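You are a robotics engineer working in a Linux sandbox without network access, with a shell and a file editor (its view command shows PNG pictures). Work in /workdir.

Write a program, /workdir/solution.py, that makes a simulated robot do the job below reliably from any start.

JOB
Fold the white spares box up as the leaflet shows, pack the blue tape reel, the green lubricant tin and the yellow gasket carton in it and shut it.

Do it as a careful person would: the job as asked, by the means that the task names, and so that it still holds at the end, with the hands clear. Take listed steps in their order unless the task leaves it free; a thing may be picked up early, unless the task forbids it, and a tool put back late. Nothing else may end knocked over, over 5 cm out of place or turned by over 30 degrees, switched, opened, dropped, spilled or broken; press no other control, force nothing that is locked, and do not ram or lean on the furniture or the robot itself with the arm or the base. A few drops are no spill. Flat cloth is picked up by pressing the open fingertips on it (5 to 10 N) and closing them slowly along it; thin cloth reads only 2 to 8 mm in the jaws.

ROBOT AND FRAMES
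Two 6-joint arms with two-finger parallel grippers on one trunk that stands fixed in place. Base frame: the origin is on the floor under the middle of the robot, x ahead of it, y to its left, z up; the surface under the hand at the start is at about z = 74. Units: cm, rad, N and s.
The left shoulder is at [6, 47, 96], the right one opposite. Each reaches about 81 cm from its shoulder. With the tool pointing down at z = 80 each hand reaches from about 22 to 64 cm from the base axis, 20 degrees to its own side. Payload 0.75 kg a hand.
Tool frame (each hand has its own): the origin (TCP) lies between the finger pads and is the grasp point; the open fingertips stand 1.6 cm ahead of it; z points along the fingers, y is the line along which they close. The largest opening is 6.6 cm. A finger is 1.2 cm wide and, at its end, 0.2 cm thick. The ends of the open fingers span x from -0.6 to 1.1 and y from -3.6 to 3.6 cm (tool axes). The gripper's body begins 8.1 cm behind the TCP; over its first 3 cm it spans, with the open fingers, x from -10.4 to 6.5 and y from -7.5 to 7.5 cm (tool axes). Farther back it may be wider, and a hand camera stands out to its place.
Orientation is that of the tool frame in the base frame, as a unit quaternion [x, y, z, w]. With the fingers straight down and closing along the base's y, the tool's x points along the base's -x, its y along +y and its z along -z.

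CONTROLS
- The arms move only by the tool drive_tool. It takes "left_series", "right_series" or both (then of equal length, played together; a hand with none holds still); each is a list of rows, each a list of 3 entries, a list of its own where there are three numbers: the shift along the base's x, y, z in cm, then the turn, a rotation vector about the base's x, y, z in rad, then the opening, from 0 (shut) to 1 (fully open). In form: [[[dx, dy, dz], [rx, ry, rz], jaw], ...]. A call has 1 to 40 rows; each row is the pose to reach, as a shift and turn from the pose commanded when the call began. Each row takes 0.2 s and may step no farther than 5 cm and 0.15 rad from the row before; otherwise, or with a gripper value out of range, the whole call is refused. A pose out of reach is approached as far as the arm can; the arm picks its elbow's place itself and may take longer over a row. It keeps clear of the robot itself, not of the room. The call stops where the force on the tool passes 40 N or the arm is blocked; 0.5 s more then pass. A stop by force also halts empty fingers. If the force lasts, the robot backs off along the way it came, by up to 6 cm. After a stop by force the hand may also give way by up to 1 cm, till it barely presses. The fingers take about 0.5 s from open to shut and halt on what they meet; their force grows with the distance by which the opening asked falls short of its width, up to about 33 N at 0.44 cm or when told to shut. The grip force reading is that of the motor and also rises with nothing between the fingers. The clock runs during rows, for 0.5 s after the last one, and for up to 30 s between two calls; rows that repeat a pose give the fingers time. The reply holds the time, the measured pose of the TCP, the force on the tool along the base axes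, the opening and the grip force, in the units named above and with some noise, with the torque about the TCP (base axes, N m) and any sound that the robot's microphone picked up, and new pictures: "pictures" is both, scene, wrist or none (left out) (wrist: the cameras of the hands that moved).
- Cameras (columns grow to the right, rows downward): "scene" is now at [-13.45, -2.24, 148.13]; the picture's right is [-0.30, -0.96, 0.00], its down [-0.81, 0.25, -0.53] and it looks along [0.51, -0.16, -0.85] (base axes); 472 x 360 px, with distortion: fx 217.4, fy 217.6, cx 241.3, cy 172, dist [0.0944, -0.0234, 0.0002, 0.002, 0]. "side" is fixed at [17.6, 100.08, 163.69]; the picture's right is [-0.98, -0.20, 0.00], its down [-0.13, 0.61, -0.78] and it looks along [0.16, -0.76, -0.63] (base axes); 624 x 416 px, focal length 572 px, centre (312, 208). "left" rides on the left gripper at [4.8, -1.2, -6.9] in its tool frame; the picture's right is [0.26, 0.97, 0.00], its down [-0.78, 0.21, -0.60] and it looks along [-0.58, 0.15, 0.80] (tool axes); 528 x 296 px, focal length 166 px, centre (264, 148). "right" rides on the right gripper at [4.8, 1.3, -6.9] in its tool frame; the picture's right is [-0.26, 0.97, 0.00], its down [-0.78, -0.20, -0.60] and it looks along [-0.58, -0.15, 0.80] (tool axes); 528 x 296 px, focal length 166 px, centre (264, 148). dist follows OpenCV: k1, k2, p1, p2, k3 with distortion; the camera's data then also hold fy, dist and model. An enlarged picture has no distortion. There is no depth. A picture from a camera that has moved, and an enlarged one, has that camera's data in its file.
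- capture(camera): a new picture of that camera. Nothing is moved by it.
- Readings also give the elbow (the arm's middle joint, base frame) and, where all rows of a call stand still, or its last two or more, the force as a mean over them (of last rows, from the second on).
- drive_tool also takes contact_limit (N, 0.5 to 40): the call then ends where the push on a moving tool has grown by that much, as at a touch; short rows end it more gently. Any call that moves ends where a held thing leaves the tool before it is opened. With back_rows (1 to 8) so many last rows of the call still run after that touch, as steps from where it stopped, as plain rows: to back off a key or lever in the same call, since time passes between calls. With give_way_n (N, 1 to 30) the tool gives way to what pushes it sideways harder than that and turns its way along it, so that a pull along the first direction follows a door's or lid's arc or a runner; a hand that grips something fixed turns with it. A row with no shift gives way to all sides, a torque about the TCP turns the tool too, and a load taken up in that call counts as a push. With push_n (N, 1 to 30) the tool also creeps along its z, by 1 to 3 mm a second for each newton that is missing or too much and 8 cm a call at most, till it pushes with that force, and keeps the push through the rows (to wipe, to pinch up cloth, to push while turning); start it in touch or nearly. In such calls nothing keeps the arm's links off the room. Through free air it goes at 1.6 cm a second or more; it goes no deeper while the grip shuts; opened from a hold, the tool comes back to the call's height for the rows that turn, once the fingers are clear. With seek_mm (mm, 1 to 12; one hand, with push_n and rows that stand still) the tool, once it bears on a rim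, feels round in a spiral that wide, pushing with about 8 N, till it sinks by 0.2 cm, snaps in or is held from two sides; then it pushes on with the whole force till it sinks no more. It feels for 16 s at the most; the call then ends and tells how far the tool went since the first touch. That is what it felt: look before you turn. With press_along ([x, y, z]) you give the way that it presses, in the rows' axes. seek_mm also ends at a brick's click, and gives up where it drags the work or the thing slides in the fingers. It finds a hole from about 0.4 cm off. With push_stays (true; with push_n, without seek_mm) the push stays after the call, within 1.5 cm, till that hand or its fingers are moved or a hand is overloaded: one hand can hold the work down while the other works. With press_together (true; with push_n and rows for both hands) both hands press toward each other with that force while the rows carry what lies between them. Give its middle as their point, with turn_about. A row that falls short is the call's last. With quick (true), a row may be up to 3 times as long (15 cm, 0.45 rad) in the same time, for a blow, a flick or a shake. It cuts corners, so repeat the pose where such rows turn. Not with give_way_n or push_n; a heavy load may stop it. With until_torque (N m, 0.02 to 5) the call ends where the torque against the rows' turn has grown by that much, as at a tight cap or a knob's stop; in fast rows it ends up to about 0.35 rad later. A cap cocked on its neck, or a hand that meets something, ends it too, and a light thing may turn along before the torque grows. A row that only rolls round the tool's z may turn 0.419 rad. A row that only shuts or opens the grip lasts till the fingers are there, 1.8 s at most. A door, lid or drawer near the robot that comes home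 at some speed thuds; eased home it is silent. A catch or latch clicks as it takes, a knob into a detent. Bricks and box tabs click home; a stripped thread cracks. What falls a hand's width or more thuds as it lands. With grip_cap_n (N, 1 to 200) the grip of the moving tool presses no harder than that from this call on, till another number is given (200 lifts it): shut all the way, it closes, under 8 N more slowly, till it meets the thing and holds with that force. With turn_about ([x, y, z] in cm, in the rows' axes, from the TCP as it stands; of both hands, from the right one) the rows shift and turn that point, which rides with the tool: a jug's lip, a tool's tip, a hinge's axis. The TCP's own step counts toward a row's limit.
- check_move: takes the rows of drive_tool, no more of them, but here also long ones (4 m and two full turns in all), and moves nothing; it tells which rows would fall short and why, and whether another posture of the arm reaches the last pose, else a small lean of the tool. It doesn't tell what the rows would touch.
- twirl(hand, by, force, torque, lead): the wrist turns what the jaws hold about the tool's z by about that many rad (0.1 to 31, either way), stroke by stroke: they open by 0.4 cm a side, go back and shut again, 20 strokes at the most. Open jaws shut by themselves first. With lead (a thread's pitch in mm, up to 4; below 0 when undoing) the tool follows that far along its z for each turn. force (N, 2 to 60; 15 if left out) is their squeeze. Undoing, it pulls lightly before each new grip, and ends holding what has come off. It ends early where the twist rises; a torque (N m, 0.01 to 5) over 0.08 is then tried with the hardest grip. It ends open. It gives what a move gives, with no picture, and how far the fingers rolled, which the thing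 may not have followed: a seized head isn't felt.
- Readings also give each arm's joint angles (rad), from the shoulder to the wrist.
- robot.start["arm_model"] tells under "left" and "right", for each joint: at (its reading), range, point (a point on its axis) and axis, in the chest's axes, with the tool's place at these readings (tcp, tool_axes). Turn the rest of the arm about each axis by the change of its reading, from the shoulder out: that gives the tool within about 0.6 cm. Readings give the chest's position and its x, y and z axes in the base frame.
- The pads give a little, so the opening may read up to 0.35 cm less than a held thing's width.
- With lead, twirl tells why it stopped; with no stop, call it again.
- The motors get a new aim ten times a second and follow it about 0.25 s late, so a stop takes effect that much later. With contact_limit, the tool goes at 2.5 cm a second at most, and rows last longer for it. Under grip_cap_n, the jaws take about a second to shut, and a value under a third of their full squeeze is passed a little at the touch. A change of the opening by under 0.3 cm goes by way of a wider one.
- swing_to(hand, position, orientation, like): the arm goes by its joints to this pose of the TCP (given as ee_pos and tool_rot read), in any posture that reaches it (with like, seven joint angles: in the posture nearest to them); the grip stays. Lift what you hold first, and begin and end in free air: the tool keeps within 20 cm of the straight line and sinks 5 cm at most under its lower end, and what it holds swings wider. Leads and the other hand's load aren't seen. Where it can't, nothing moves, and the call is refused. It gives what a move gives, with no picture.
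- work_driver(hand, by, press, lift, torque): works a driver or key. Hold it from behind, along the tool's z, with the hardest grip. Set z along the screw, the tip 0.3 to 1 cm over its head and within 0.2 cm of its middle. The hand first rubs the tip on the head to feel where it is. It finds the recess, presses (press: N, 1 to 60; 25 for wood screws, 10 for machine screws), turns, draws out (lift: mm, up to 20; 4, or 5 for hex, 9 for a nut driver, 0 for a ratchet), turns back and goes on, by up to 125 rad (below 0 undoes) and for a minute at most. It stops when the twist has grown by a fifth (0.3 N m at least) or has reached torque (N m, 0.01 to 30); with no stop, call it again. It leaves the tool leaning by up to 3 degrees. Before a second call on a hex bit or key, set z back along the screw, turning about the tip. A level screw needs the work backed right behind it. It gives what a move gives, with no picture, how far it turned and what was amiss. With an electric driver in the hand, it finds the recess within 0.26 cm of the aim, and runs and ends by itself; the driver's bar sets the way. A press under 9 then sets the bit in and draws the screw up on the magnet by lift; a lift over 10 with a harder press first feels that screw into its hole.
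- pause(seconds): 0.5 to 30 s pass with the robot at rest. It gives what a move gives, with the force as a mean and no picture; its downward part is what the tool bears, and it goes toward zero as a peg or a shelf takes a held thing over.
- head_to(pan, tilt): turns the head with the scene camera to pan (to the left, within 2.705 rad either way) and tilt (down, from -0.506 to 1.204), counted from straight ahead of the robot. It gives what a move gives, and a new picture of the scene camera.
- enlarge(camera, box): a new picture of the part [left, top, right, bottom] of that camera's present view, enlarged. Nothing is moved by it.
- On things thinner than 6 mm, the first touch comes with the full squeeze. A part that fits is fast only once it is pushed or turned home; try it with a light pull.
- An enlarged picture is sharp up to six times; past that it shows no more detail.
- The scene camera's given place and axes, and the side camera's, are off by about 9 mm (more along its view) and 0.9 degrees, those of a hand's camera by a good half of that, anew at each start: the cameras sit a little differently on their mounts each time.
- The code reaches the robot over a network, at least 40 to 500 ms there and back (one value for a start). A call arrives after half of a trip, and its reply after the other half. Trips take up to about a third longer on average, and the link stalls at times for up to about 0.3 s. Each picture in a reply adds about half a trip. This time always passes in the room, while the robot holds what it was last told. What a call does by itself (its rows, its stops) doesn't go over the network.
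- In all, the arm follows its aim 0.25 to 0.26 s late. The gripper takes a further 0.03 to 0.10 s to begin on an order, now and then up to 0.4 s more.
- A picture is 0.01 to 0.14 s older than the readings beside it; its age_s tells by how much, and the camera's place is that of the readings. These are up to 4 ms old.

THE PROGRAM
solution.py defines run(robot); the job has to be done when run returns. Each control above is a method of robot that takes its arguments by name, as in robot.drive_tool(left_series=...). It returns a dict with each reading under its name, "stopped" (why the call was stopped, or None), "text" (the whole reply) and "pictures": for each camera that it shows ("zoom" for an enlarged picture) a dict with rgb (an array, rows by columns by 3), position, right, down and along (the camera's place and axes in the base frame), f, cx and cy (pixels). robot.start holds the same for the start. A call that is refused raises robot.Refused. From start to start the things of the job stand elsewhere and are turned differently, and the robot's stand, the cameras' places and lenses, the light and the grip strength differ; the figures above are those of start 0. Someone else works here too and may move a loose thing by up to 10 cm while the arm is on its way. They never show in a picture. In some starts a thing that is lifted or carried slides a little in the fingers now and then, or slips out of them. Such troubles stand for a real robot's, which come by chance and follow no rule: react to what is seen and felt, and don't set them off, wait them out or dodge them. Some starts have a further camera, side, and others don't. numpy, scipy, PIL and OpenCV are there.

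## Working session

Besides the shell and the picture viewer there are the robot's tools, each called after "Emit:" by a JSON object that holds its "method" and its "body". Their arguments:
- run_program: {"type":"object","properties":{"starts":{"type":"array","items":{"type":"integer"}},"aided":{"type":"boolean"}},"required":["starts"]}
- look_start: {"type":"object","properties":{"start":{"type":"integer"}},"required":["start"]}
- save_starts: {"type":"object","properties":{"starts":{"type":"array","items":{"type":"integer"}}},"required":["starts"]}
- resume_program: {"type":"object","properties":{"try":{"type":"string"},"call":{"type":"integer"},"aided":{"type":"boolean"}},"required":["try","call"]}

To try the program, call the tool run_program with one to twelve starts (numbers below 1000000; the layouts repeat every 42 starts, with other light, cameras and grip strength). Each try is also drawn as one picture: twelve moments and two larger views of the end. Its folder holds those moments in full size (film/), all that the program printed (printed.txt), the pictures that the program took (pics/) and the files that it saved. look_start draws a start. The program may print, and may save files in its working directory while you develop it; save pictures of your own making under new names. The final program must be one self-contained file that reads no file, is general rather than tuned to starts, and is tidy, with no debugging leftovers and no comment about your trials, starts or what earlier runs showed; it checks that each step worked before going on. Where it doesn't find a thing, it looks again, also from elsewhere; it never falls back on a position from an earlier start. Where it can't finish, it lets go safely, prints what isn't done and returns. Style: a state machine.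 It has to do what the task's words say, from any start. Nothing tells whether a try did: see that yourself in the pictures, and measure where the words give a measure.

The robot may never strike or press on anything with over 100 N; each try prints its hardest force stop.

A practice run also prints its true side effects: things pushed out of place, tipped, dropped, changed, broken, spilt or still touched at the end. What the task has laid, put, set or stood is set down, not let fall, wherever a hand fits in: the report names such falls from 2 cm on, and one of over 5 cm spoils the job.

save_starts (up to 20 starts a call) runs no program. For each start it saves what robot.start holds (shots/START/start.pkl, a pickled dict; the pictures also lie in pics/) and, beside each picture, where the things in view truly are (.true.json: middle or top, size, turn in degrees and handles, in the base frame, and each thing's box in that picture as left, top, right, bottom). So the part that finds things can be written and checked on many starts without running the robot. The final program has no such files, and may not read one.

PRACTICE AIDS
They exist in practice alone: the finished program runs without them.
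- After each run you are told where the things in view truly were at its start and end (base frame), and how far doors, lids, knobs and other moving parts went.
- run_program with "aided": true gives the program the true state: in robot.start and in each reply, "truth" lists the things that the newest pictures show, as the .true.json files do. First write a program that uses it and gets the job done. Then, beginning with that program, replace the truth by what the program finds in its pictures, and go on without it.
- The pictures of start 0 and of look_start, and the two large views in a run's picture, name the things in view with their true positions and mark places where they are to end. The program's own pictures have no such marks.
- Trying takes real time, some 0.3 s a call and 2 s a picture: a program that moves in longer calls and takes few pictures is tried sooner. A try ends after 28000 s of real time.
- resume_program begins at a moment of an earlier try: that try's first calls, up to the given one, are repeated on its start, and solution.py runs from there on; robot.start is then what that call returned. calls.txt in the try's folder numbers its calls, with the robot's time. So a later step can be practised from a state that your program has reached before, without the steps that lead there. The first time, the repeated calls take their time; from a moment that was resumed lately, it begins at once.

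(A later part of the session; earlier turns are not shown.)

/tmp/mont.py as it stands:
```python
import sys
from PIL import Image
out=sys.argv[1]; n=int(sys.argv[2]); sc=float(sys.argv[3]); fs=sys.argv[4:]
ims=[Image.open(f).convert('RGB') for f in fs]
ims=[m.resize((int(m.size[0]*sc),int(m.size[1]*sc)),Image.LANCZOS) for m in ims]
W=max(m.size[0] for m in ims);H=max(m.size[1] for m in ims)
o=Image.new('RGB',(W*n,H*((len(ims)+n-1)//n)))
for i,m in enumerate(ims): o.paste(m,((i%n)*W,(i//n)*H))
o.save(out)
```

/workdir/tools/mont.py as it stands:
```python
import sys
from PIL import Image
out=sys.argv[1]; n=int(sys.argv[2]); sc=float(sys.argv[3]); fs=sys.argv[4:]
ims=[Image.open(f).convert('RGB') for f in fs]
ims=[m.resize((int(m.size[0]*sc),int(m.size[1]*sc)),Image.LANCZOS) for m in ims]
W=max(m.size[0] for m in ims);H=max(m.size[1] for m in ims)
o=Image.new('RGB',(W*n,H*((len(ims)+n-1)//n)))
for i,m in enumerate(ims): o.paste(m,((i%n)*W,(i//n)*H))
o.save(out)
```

```bash
cd /workdir; cat src/calib.py src/dbg.py; cat /tmp/e.py; cat build.sh tools/p.sh tools/zm.sh tools/feas.py
```

```text
# ---------------------------------------------------------------- clearance
# The hand's body as blocks (low and high corner), from the middle of the fingertips in tool axes.
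BLOCKS = np.array([[[-2, -7.6, -12.5], [2, 7.6, -9.3]], [[2, -3, -16], [5, 3, -8.8]], [[5, -3, -16], [7.5, 3, -10]],
                   [[-10.4, -3, -16], [-2, 3, -11.5]], [[-12, -3, -17], [-10.4, 3, -13]], [[-3.5, -3.5, -24], [3.5, 3.5, -12.5]]])
STAND_EDGE, STAND_TOP = 19.5, 85.5


def block_points(blocks, spacing=2.5):
    grids = [np.meshgrid(*[np.linspace(a, b, int((b - a) / spacing) + 2) for a, b in zip(*block)]) for block in blocks]
    return np.vstack([np.reshape(grid, (3, -1)).T for grid in grids])


BODY = block_points(BLOCKS)


@cache
def finger_blocks(width):
    return np.array([[[-0.5 - 0.17 * d, min(inner, outer), -d], [0.5 + 0.17 * d, max(inner, outer), 3.1 - d]]
                     for d in (3.1, 6.2, 9.3) for side in (-1, 1)
                     for inner, outer in [(side * width / 2, side * (width / 2 + 0.2 + min(0.33 * d, 2.4)))]])


def block_gap(points, pose, blocks=BLOCKS):
    """The least distance of the points from the blocks of a hand in this pose."""
    p = (points - pose[0]) @ pose[1]
    x, y, z = (np.maximum(blocks[:, :1, i] - p[:, i], p[:, i] - blocks[:, 1:, i]) for i in range(3))
    deepest = np.maximum(np.maximum(x, y), z).min()
    return deepest if deepest < 0 else np.sqrt((np.maximum(x, 0) ** 2 + np.maximum(y, 0) ** 2 + np.maximum(z, 0) ** 2).min())


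@cache
def hand_shape(width):
    return np.vstack([BODY, block_points(finger_blocks(width), 9)]), np.vstack([BLOCKS, finger_blocks(width)])


def hand_gap(pose, width, other_pose, other_width):
    return min(block_gap(a[0] + hand_shape(wa)[0] @ a[1].T, b, hand_shape(wb)[1])
               for a, wa, b, wb in ((pose, width, other_pose, other_width), (other_pose, other_width, pose, width)))


def clearance(tip, R):
    """How far the hand's body stays from low things on the table and from the robot's own stand."""
    p = np.vstack([tip + BODY @ R.T, tip - R[:, 2] * np.array([[0], [4], [7]])])
    stand = np.maximum(p[:, 0] - STAND_EDGE, p[:, 2] - STAND_TOP)
    return min(p[:len(BODY), 2].min() - TABLE - 2.0, stand.min())


# ---------------------------------------------------------------- calibration
def camera_on_fingers(arm, pic):
    """How far the hand camera sits from its given place, told by the open fingertips' outline, and how well that fits."""
    view = View(pic)
    tip, R = arm.forward(arm.q - arm.offsets)[:2]
    points, normals = [], []
    for side in (-1, 1):
        corners = np.array([(0.92, 0.9, -2), (0.5, 0.15, 0), (0.5, 0, 0), (-0.5, 0, 0), (-1.1, 0.14, -2)])
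        corners = tip + ((corners + [0, OPENING / 2, 0]) * [1, side, 1]) @ R.T
        px = view.project(corners)
        for i in (0, 2, 3):
            normal = unit((px[i + 1] - px[i])[::-1] * [1, -1])
            normal *= np.sign(normal @ (px[i] - px.mean(0)))
            for s in np.linspace(0.1, 0.9, 7):
                points.append(corners[i] + s * (corners[i + 1] - corners[i]))
                normals.append(normal)
    points, normals = np.array(points), np.array(normals)
    best = np.zeros(3)
    for span, step, gap in ((2.1, 0.15, 6), (0.3, 0.05, 3), (0.08, 0.016, 1.2)):
        grid = best + np.stack(np.meshgrid(*[np.arange(-span, span + 1e-6, step)] * 3), -1).reshape(-1, 3)
        px = view.project(points - (grid @ R.T)[:, None])
        rise = view.sample(view.light, px + gap * normals) - view.sample(view.light, px - gap * normals)
        score = np.tanh(rise / 0.8).mean(1)
        best = grid[np.argmax(score)]
    return best, np.mean(rise[np.argmax(score)] > 0.2)


class Calibration:
    """Joint offsets and camera mounts of both arms, from pictures of the blank while it lies still."""
    OFFSETS = np.array([0.03, 0.012, 0.012, 0.07, 0.02, 0.07])
    MOUNT = np.array([0.6, 0.6, 0.6, 0.005, 0.005, 0.005])
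    SCENE = np.array([1.0, 1.0, 1.0, 0.016, 0.016, 0.016])
    NOISE = np.diag([0.08] * 3 + [0.003] * 3) ** 2

    def __init__(self, rig, box, scene_pic):
        self.rig, self.box = rig, box
        self.shots = [(None, scene_pic, None)]
        self.scene = np.zeros(6)
        self.fingers = {}

    def add(self, arm, pic):
        self.shots.append((arm, pic, arm.q - arm.offsets))

    def scene_view(self, pic, slack=(0.05, 0.0005)):
        view = View(pic, slack)
        view.R, view.eye = turn(self.scene[3:]) @ view.R, view.eye + self.scene[:3]
        view.pivot = view.eye.copy()
        return view

    def measure(self, shot, wide):
        """What one picture says about the unknowns: (J, information, its vector, share of edges found)."""
        arm, pic, q = shot
        J = np.zeros((6, 34))
        if arm is None:
            view = self.scene_view(pic, (2.0, 0.03) if wide else (0.5, 0.01))
            J[:, 28:] = np.eye(6)
        else:
            view = arm.view(pic, q + arm.offsets, (2.0, 0.08) if wide else (0.5, 0.02))
            c = 4 + 12 * HANDS.index(arm.hand)
            J[:, c:c + 6] = arm.jacobian(q + arm.offsets)
            J[:, c + 6:c + 12] = np.kron(np.eye(2), arm.forward(q + arm.offsets)[1])
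        J[:3, :3] = -np.eye(3)
        J[:, 3] = -np.r_[np.cross([0, 0, 1], view.pivot - self.box.origin), 0, 0, 1]
        share, count, cov = fit(self.box.copy(), [view], reach=2.5 if wide else 0.6, rounds=18 if wide else 11)
        H = np.linalg.inv(cov[6:, 6:])
        seen = H - np.diag(1 / np.repeat(view.slack, 3) ** 2)
        soften = np.linalg.inv(np.eye(6) + seen @ self.NOISE)
        return J, soften @ seen, soften @ H @ view.twist, share if count > 25 else 0

    def refine(self, wide=()):
        arms = [self.rig.arms[h] for h in HANDS]
        found = [self.measure(shot, i in wide) for i, shot in enumerate(self.shots)]
        now = np.concatenate([[0, 0, self.box.origin[2] - TABLE, 0]]
                             + [np.r_[a.offsets, a.mount] for a in arms] + [self.scene])
        sigma = np.concatenate([[10, 10, 0.2, 1]] + [np.r_[self.OFFSETS, self.MOUNT]] * 2 + [self.SCENE])
        for hand, mount in self.fingers.items():
            c = 10 + 12 * HANDS.index(hand)
            now[c:c + 3] -= mount
            sigma[c:c + 3] = 0.05
        good = [f for f in found if f[3] > 0.6]
        trust = np.ones(len(good))
        for _ in range(6):
            H = np.diag(1 / sigma ** 2) + sum(k * J.T @ W @ J for k, (J, W, _, _) in zip(trust, good))
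            d = np.linalg.solve(H, -now / sigma ** 2 + sum(k * J.T @ g for k, (J, _, g, _) in zip(trust, good)))
            misfit = [(g - W @ J @ d) @ np.linalg.pinv(W, 1e-9) @ (g - W @ J @ d) for J, W, g, _ in good]
            trust = 1 / (1 + np.array(misfit) / 25)
        self.box.origin += d[:3]
        self.box.R = turn([0, 0, d[3]]) @ self.box.R
        for i, arm in enumerate(arms):
            change = d[4 + 12 * i:10 + 12 * i]
            arm.offsets, arm.goal, arm.q = arm.offsets + change, arm.goal + change, arm.q + change
            arm.tip, arm.R = arm.forward(arm.q)[:2]
            arm.mount = arm.mount + d[10 + 12 * i:16 + 12 * i]
        self.scene = self.scene + d[28:]
        return [round(float(f[3]), 2) for f in found], np.round(misfit, 0)

    def postures(self, arm, count):
        """Postures above the blank that see much of its outline and differ well from each other."""
        rng = np.random.default_rng(1)
        outline = self.box.world(np.c_[SAMPLES[:, 1:3], np.zeros(len(SAMPLES))])
        options = []
        for _ in range(1500):
            tip = np.r_[rng.uniform([30, -12], [50, 40]), TABLE + rng.uniform(7, 13)]
            a, b = rng.uniform(0, 2 * np.pi, 2)
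            R = axes(lean(rng.uniform(0, 32), [np.cos(a), np.sin(a)]), [np.cos(b), np.sin(b), 0])
            d = (outline - tip) @ R - [4.8, 0, -8.5]
            depth = d @ [-0.6, 0, 0.8]
            share = np.mean((np.abs(d[:, 1]) < 1.3 * depth) & (np.abs(d @ [-0.8, 0, -0.6] + 0.25 * depth) < 0.5 * depth))
            if share < 0.55 or clearance(tip, R) < 5 or (tip + BODY @ R.T)[:, 0].max() > 58:
                continue
            q = arm.posture(tip, R)
            if q is not None and q[2] > 0.6 and 0.35 < q[4] < 1.8 and abs(q[3]) < 1.0 and -1.2 < q[5] < 2.4:
                J = np.c_[arm.jacobian(q), np.kron(np.eye(2), R)] * np.r_[self.OFFSETS, self.MOUNT]
                options.append((q, share * J.T @ np.linalg.inv(self.NOISE) @ J, share))
            if len(options) >= 60:
                break
        if len(options) < count:
            raise Failed(f'the {arm.hand} hand cannot look at the blank')
        chosen = [max(options, key=lambda o: o[2])]
        while len(chosen) < count:
            H = np.eye(12) + sum(o[1] for o in chosen)
            chosen.append(max(options, key=lambda o: np.linalg.slogdet(H + o[1])[1]))
        return [o[0] for o in chosen]


import pickle, os
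np.set_printoptions(precision=2,suppress=True,linewidth=200)
def save(o,n): pickle.dump(o,open(n+'.pkl','wb'))
def truth(r):
    t=r.get('truth') or []
    return {x['name']:x for x in (t['things'] if isinstance(t,dict) else t)}
class Dev(Job):
    shown={}; watch=()
    def setup(s):
        key='/workdir/cache/'+'_'.join(str(v) for v in s.robot.start['right_ee_pos'])+'.pkl'
        s.cams=dict(s.robot.start['pictures']); s.T={}; s.now={}
        if not os.path.exists(key):
            s.calibrate()
            pickle.dump(([(a.offsets,a.mount) for a in (s.left,s.right)],s.cal.scene,s.box.origin,s.box.yaw,s.cal.fingers),open(key,'wb'))
        else:
            A,sc,o,yaw,fi=pickle.load(open(key,'rb'))
            for a,(off,m) in zip((s.left,s.right),A): a.offsets,a.mount=off,m; a.read(s.robot.start); a.restart()
            s.scene=View(s.rig.take(s.robot.head_to(pan=0.25,tilt=0.95))['pictures']['scene'])
            s.box=Box(o,yaw); s.cal=Calibration(s.rig,s.box,None); s.cal.scene=sc; s.cal.fingers=fi
        s.off=s.box.origin-np.r_[truth(s.robot.start)['white spares box']['centre'][:2],s.box.origin[2]] if truth(s.robot.start) else 0
        print('box',s.off,s.box.origin,np.degrees(s.box.yaw).round(1))
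    def log(s,a,m=''):
        print(m,a.hand[0],*([s.tip(a,-1),s.tip(a,1)] if a.width>0.7 else [s.tip(a)]),'goal',s.box.local(a.forward(a.goal)[0]),'F',(s.box.R.T@a.force).round(0),'w',a.width,'ff',s.rig.reply[a.hand+'_finger_force'])
    def see(s,at=(0,0,2),rad=16,cam='side'):
        v=View(s.cams[cam]) if cam=='side' else s.scene
        P=s.box.world(at); q=v.project(P); w=v.f[0]*rad/((P-v.eye)@v.R[:,2]); H,W=v.rgb.shape[:2]; h=w*H/W
        x=np.clip(q[0],w,W-w); y=np.clip(q[1],h,H-h)
        r=s.robot.enlarge(camera=cam,box=[int(x-w),int(y-h),int(x+w),int(y+h)]); s.tell(r); return r
    def tell(s,r):
        T=truth(r); s.T.update(T); b=T.get('white spares box')
        now={SHORT[n[17:]]:t['now'] for n,t in T.items() if 'now' in t and 'spares' in n}; s.now.update(now)
        if T: print('   see',b and (b['centre'],b['yaw'],b['tilt']),' '.join(f'{k} {now[k]:.0f}' for k in HINGES if k in now and abs(now[k])>0.6 and (k in s.watch or abs(now[k]-s.shown.get(k,0))>1.5)))
        s.shown.update({k:v for k,v in now.items() if abs(v-s.shown.get(k,0))>1.5})
    def peek(s,at=(0,0,2),rad=17):
        s.see(at,rad,'side' if 'side' in s.cams else 'scene')
    def look(s,*a,**k):
        P=s.box.world([[u,v,w] for u in(-14,14) for v in (-16,25) for w in (0,5)])
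        px=s.scene.project(P); size=np.array(s.scene.rgb.shape[1::-1]); lo,hi=np.clip(px.min(0)-5,0,size-20),np.clip(px.max(0)+5,20,size)
        r=s.robot.enlarge(camera='scene',box=[int(v) for v in (*lo,*hi)]); s.tell(r); T=truth(r)
        save((s.box.origin,s.box.R,s.box.angles,s.cal.scene,r['pictures']['zoom'],T,[(a.q,a.width,a.offsets) for a in (s.left,s.right)]),f'look{s.robot.n:03d}')
        t=T['white spares box']; s.box.angles.update(s.now); fr=panel_frames(s.box.angles)
        ax=[np.arctan2(x['axis'][1],x['axis'][0])-np.arctan2(*PANELS[SHORT[n[17:]]][2][::-1]) for n,x in T.items() if 'now' in x and 'spares' in n and SHORT[n[17:]] in('back','front','sideL','sideR','lid','flap')]
        yaw=np.angle(np.mean(np.exp(1j*np.array(ax)))) if ax else np.radians(t['yaw'])
        s.box.origin=np.r_[t['centre'][:2],s.box.origin[2]]+s.off; s.box.R=turn([0,0,yaw])
SHORT={'back wall':'back','left back ear':'earBL','right back ear':'earBR','left front ear':'earFL','right front ear':'earFR','left side':'sideL','right side':'sideR','lid':'lid','left lid wing':'wingL','right lid wing':'wingR','front wall':'front','wall top':'top','inner wall':'inner','lid flap':'flap'}
class Tap:
    def __init__(s,robot,n=0): s.r=robot; s.n=n; s.start=robot.start; s.Refused=robot.Refused
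    def __getattr__(s,k):
        f=getattr(s.r,k)
        def g(**a):
            s.n+=1; r=f(**a)
            for l in r.get('text','').split('\n'):
                if any(w in l for w in ('sound','hear','click','thud')): print('   SOUND',s.n,l[:200])
            if r.get('stopped'): print('   STOP',s.n,r['stopped'][:110])
            return r
        return g
def register():
    import sys,types
    m=sys.modules['sol']=types.ModuleType('sol')
    for k,v in list(globals().items()):
        if isinstance(v,type) and v.__module__ in (__name__,'sol'): v.__module__='sol'; setattr(m,k,v)
def mark(b,name):
    t=b.robot; b.robot=b.rig.robot=None
    pickle.dump((b,t.n),open(f'/workdir/cache/ck_{name}.pkl','wb')); b.robot=b.rig.robot=t; print('== mark',name,'call',t.n)
def begin(robot,name=None,cls=None):
    register()
    if name is None:
        b=(cls or Dev)(Tap(robot)); b.setup(); return b
    b,n=pickle.load(open(f'/workdir/cache/ck_{name}.pkl','rb')); b.robot=b.rig.robot=Tap(robot,n); b.rig.take(robot.start); return b
def run(robot):
    b=begin(robot,'lsideR'); rig=b.rig; L,Rr=b.left,b.right; robot=b.robot
    b.look()
    f=SIDES[1]
    b.fold(f,156,[(0.05*(6+u),f.out*u+v*V+CARD*UP) for u in (-5,-2.5,0) for v in (-3,0,3)]); b.look()
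    b.carry(np.array([36.5,3]),np.radians(-80)); b.look()
    for e in ('earFL','earFR','earBR','earBL'):
        b.fold_ear(e,118); b.look()
    mark(b,'ears')
    for _ in range(3):
        b.carry(np.array([35,2.5]),0); b.look()
        if abs(b.box.yaw)<0.1: break
    mark(b,'y0')
    for _ in range(2):
        b.lift(FRONT); b.look()
        if b.box.angles['top']+b.box.angles['inner']>6: break
    mark(b,'lf2')
    b.watch=('front','top','inner')
    b.roll(); b.look(); mark(b,'front')
#!/bin/bash
# build.sh [experiment file]
cd /workdir
cat src/head.py src/vision.py src/arm.py src/find.py src/calib.py src/work.py src/steps.py > solution.py
if [ -n "$1" ]; then cat src/dbg.py "$@" >> solution.py; fi
python3 -c "import ast;ast.parse(open('/workdir/solution.py').read())"
#!/bin/bash
d=${RUN:-$(ls -d /workdir/runs/* | sort -V | tail -1)}
sed -n "${1:-1},${2:-999}p" $d/printed.txt | sed 's/  */ /g; s/\[ /[/g; s/ \]/]/g' | cut -c1-${3:-170}
#!/bin/bash
# montage of zooms of latest run: cols scale [first last]
d=${RUN:-$(ls -d /workdir/runs/* | sort -V | tail -1)}
python3 /workdir/tools/mont.py /tmp/m.png $1 $2 $(ls $d/pics/*${PAT:-zoom}*.png | sed -n "${3:-1},${4:-99}p")
exec(open('/workdir/tools/dev.py').read())
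import builtins
class Stop(Exception): pass
class Fake:
    start=ld('/workdir/shots/31/start.pkl')
class Probe(Job):
    def pair(s,*a):
        out=[]; global print
        print=lambda *x: out.append(x)
        try: Job.pair(s,*a)
        finally: print=builtins.print
        raise Stop(out[0][3][0],out[0][2][0])
    def only(s,r,what):
        r=Job.only(s,r,what); raise Stop(r[0],r[1].hand[0])
    def log(s,*a): pass
P=Probe(Fake())
def cost(f,x,y,yaw,**ang):
    P.box=Box([x,y,74.05],np.radians(yaw),ang)
    try: f(P)
    except Stop as e: return f'{e.args[0]:4.1f}{e.args[1]}'
    except Failed: return '  -  '
```

```bash
cd /workdir; ls runs | tail -5; ls runs/$(ls runs | sort -V | tail -1); tools/p.sh 1 200 150 | tail -75
```

```text
037_start31
038_start31
039_start31
040_start31
041_start31
calls.txt
film
film.png
look082.pkl
look110.pkl
look119.pkl
look141.pkl
look165.pkl
look189.pkl
look211.pkl
look221.pkl
look235.pkl
look296.pkl
pics
printed.txt
solution.py
 see ([32.7, 1.4, 74.1], -81.0, 0) sideR 13 sideL 79 earBL -6 earFL -6
 pair fold the sideR right [1.3 0.8 0.2 2.7] [2 -1 0] hold [-5. -3. 0.43] [0.16 -0.07 -0.98] 5.0
[44 r3.4][67 r3.4][98 r3.6][121 r3.3][141 r3.2][149 r3.3][158 r3.4] see ([33.0, 1.7, 74.1], -79.0, 0) sideR 159 earBR -70 earFR -71
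 r [6.06 2.12 1.56] [1.53 2.11 6.1] goal [3.85 2. 3.82] F [9. -11. 21.] w 6.41 ff 0.0
 see ([33.0, 1.8, 74.1], -78.0, 0) earBR -78 earFR -78
 see ([32.9, 1.9, 74.2], -78.0, 0) sideR 95 earBR -44 earFR -44
 carry left 0.1 1 [-9.55 2.5 2.15] [0.19 0. -0.98]
 l [-10.05 6.22 2.3] goal [-10.12 6.18 2.15] F [-4. -3. 3.] w 0.2 ff 23.0
 see ([36.1, 3.2, 74.1], -79.0, 0) 
 pair fold the earFL left [2.2 1.3 0.9 3.5] [88. 1. -0.25] hold [2.5 3. 0.43] [-0.53 0. -0.85] 5.0
 l [-6.33 -4.04 2.53] goal [-6.55 -4.15 2.28] F [7. 4. 1.] w 0.22 ff 22.8
 see ([36.0, 2.9, 74.1], -79.0, 0) sideL 86 earFL 119
-0.01
 see ([35.9, 2.7, 74.1], -79.0, 0) sideL 75 earFL 52
 pair fold the earFR right [2.5 1.7 0.5 2.7] [88 1 0] hold [-5. 3. 0.43] [0.36 -0.11 -0.93] 5.0
 r [6.45 -4.24 2.48] goal [6.55 -4.15 2.28] F [3. -4. 3.] w 0.21 ff 23.2
 see ([35.8, 2.9, 74.1], -79.0, 0) sideR 87 sideL 70 earFR 118
0.05
 see ([35.6, 3.1, 74.1], -79.0, 0) sideR 92 earFR 58
 pair fold the earBR right [2.3 1.7 0.5 3.] [82. 1. 0.25] hold [-5. 3. 0.43] [0.36 -0.11 -0.93] 5.0
 r [7.03 4.49 2.51] goal [6.79 4.15 2.55] F [3. -6. -2.] w 0.21 ff 23.4
 see ([35.6, 3.3, 74.1], -79.0, 0) sideR 82 sideL 68 earBR 118
-0.1
 see ([35.4, 3.5, 74.1], -78.0, 0) sideR 92 earBR 58
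 pair fold the earBL left [3.1 1.9 0.9 2.5] [76 -1 0] hold [2.5 0. 0.43] [-0.53 -0.01 -0.85] 5.0
 l [-6.68 4.27 3.11] goal [-7.05 4.15 2.78] F [7. 5. 5.] w 0.19 ff 23.0
 see ([35.4, 3.3, 74.1], -78.0, 0) sideL 77 earBL 118
-0.06
 see ([35.2, 3.0, 74.2], -78.0, 0) sideL 67 earBL 58
== mark ears call 211
 carry right 1.3 1 [9.07 0. 2.19] [0.04 0.3 -0.95]
 travel via 3 3.3 1.5
 r [2.05 8.06 2.16] goal [2.07 8.25 2.19] F [6. -9. 3.] w 0.19 ff 23.2
 see ([34.3, 2.9, 74.2], 1.0, 0) 
== mark y0 call 221
 lift inner right 3.2 [-2. -8.82 0.28] -1 7
level r [-2.01 -15.36 0.06] [-1.94 -8.88 0.32] goal [-1.99 -12.12 0.17] F [-1. -5. 26.] w 6.48 ff 0.1
level r [-2.04 -15.33 0.03] [-1.99 -8.84 0.34] goal [-2. -12.12 0.12] F [4. 5. 21.] w 6.49 ff 0.1
shut r [-1.99 -15.36 0.05] [-1.89 -9.85 0.3] goal [-2. -12.12 0.12] F [2. -0. 22.] w 5.51 ff 12.8
 r [-2.02 -15.23 0.96] [-1.93 -9.81 0.32] goal [-1.89 -12.56 0.66] F [-1. -8. 27.] w 5.45 ff 13.3
 r [-2.03 -14.88 2.07] [-1.92 -9.89 0.27] goal [-1.89 -12.36 1.29] F [-0. -12. 29.] w 5.31 ff 12.2
 r [-2. -14.09 3.03] [-1.97 -10.26 0.3] goal [-1.89 -11.93 1.9] F [0. -9. 27.] w 4.7 ff 12.5
 see ([34.2, 2.8, 74.2], 1.0, 0) top 3 inner 10
== mark lf2 call 235
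 pair roll the front wall right [7.8 3.3 3.5 2.] [-1.5 -1. 0.] hold [1.5 3.4 0.43] [-0.29 -0.44 -0.85] 3.0
[-13.95 0.45] [-14.17 0.45] [-9.53 5.08] [-3. -4. 2.] [34.55 2.75] see ([34.2, 3.5, 74.1], 0.0, 0) top 3 inner 10
[-13. 2.2] [-13.12 2.13] [-8.47 6.81] [-1. -3. -4.] [34.56 2.78] see ([34.3, 3.5, 74.1], 0.0, 0) sideR 88 front 7 top 8 inner 17
[-11.8 4.3] [-11.72 4.4] [-7.07 9.08] [1. -4. -5.] [34.65 2.87] see ([34.3, 3.6, 74.2], 0.0, 1) sideR 81 earFR 60 front 20 top 13 inner 22
[-10. 6.] [-9.58 6.42] [-4.97 11.15] [1. -4. -4.] [34.61 2.89] see ([34.3, 3.6, 74.2], 0.0, 0) sideR 72 earFR 68 earFL 63 front 42 top 13 inner 23
[-8. 6.6] [-7.69 6.82] [-3.05 11.52] [-3. -9. 3.] [34.61 2.9] see ([34.3, 3.7, 74.1], -1.0, 0) sideL 65 earFR 77 earFL 74 front 59 top 12 inner 22
[-13. 6.] [-13.27 5.5] [-8.53 10.06] [4. 3. -2.] [34.66 2.96] see ([34.3, 3.7, 74.1], -1.0, 0) sideR 77 earFR 61 earFL 61 front 27 top 4 inner 12
[-17. 7.] [-17.03 6.96] [-12.41 11.65] [3. 3. -2.] [34.6 3.] see ([34.3, 3.7, 74.1], -1.0, 0) front 27 top 4 inner 12
[-14.5 5.2] [-17.22 1.61] [-14.5 5.16] [1. 2. 3.] [34.6 3.] see ([34.3, 3.7, 74.1], -1.0, 0) front 27 top 4 inner 12
[-12. 5.4] [-15.09 1.78] [-12.4 5.34] [-5. -9. 6.] [34.6 3.] see ([34.3, 3.8, 74.1], -1.0, 0) front 25 top 7 inner 17
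[-9.8 6.5] [-11.68 3.38] [-9.03 6.97] [-1. -2. -1.] [34.69 3.09] see ([34.3, 3.8, 74.1], 0.0, 0) front 27 top 2 inner 10
[-7.5 7.] [-10.53 2.91] [-7.72 6.62] [-3. -3. 2.] [34.69 3.09] see ([34.3, 3.8, 74.1], 0.0, 0) front 27 top 2 inner 10
[-5.4 7.] [-8.71 2.72] [-5.71 6.62] [-5. -8. 3.] [34.69 3.09] see ([34.3, 3.8, 74.2], 0.0, 0) sideR 71 earFR 65 front 40 top 3 inner 10
[-4. 6.7] [-7.1 2.65] [-4.16 6.44] [-5. -10. 2.] [34.76 3.15] see ([34.4, 3.9, 74.1], 0.0, 0) sideL 63 earFR 76 earFL 72 front 59 top 3 inner 10
[-6.44 2.89] [-6.69 2.51] [-4.1 5.5] [-1. -8. -2.] [34.73 3.19] see ([34.4, 3.9, 74.1], 0.0, 0) earFR 78 earFL 75 front 64 top 3 inner 10
[-6.29 2.92] [-6.36 2.54] [-3.43 4.59] [1. -5. -5.] [34.73 3.19] see ([34.4, 4.0, 74.2], -1.0, 1) earFR 81 earFL 78 front 68 top 3 inner 10
[-6.2 2.93] [-5.88 3.35] [-2.9 4.49] [-4. -11. -1.] [34.74 3.33] see ([34.3, 4.1, 74.5], -1.0, 3) earFR 85 earFL 83 front 78 top 3 inner 10 back 3
[-6.15 2.54] [-5.69 2.81] [-2.96 3.44] [-4. -12. 0.] [34.77 3.35] see ([34.4, 4.1, 74.2], -1.0, 1) earFR 87 earFL 86 front 84 top 3 inner 10 back 1
[-6.15 1.97] [-5.53 2.59] [-3.24 3.13] [-0. -2. 4.] [34.78 3.38] see ([34.4, 4.1, 74.1], -1.0, 0) earFR 89 earFL 89 front 88 top 3 inner 10
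 STOP 285 stopped in row 2 (right hand): the held thing left the tool; the commanded pose is now the measured one
[-6.15 1.65] [-6.06 1.79] [-4.37 2.16] [-2. -3. 1.] [34.78 3.38] see ([34.4, 4.2, 74.2], -1.0, 0) earFR 83 earFL 80 front 72 top 2 inner 8
 r [-1.39 -5.34 1.98] goal [-1.63 -5.21 1.97] F [-0. -3. 1.] w 0.21 ff 23.4
 see ([34.5, 4.5, 74.2], 0.0, 0) sideR 73 earFR 85 earFL 83 front 77 top 1 inner 8
 see ([34.5, 4.7, 74.2], 1.0, 1) front 76 top 2 inner 8
 r [-1.49 -5.21 1.91] goal [-1.5 -5.6 1.6] F [-2. -4. 8.] w 0.21 ff 23.1
 see ([34.3, 4.4, 74.1], 1.0, 0) earFR 88 earFL 88 front 87 top 2 inner 8
 see ([34.1, 5.8, 74.2], 1.0, 1) sideR 75 earFR 78 earFL 72 front 57 top 4 inner 11
 see ([34.2, 6.0, 76.1], 1.0, 8) earFR 76 earFL 68 front 51 top 4 inner 11 lid 2
== mark front call 296
```

View /tmp/m.png

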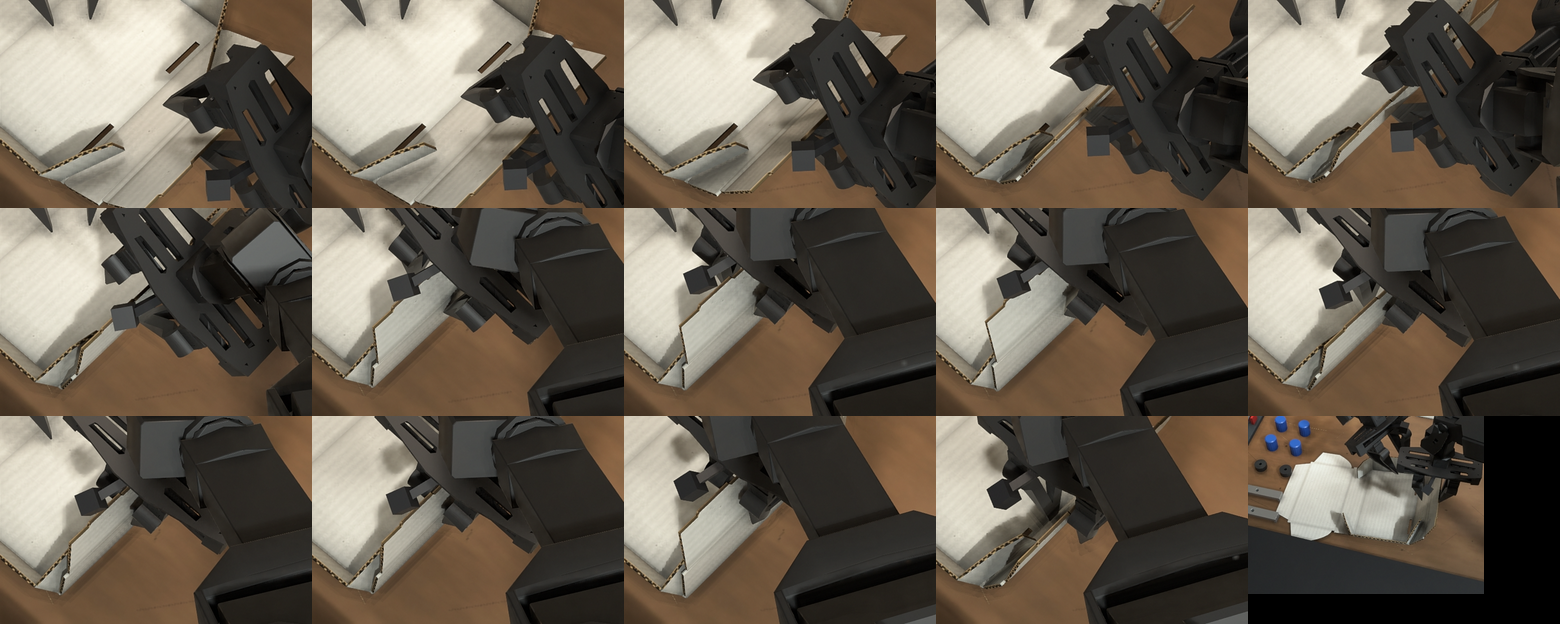

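```bash
cd /workdir; ls runs/041_start31/pics | head -20; tools/zm.sh 3 0.8 6 11
```

```text
107_zoom.json
107_zoom.png
108_zoom.json
108_zoom.png
133_zoom.json
133_zoom.png
135_zoom.json
135_zoom.png
140_zoom.json
140_zoom.png
150_zoom.json
150_zoom.png
170_zoom.json
170_zoom.png
176_zoom.json
176_zoom.png
197_zoom.json
197_zoom.png
203_zoom.json
203_zoom.png
```

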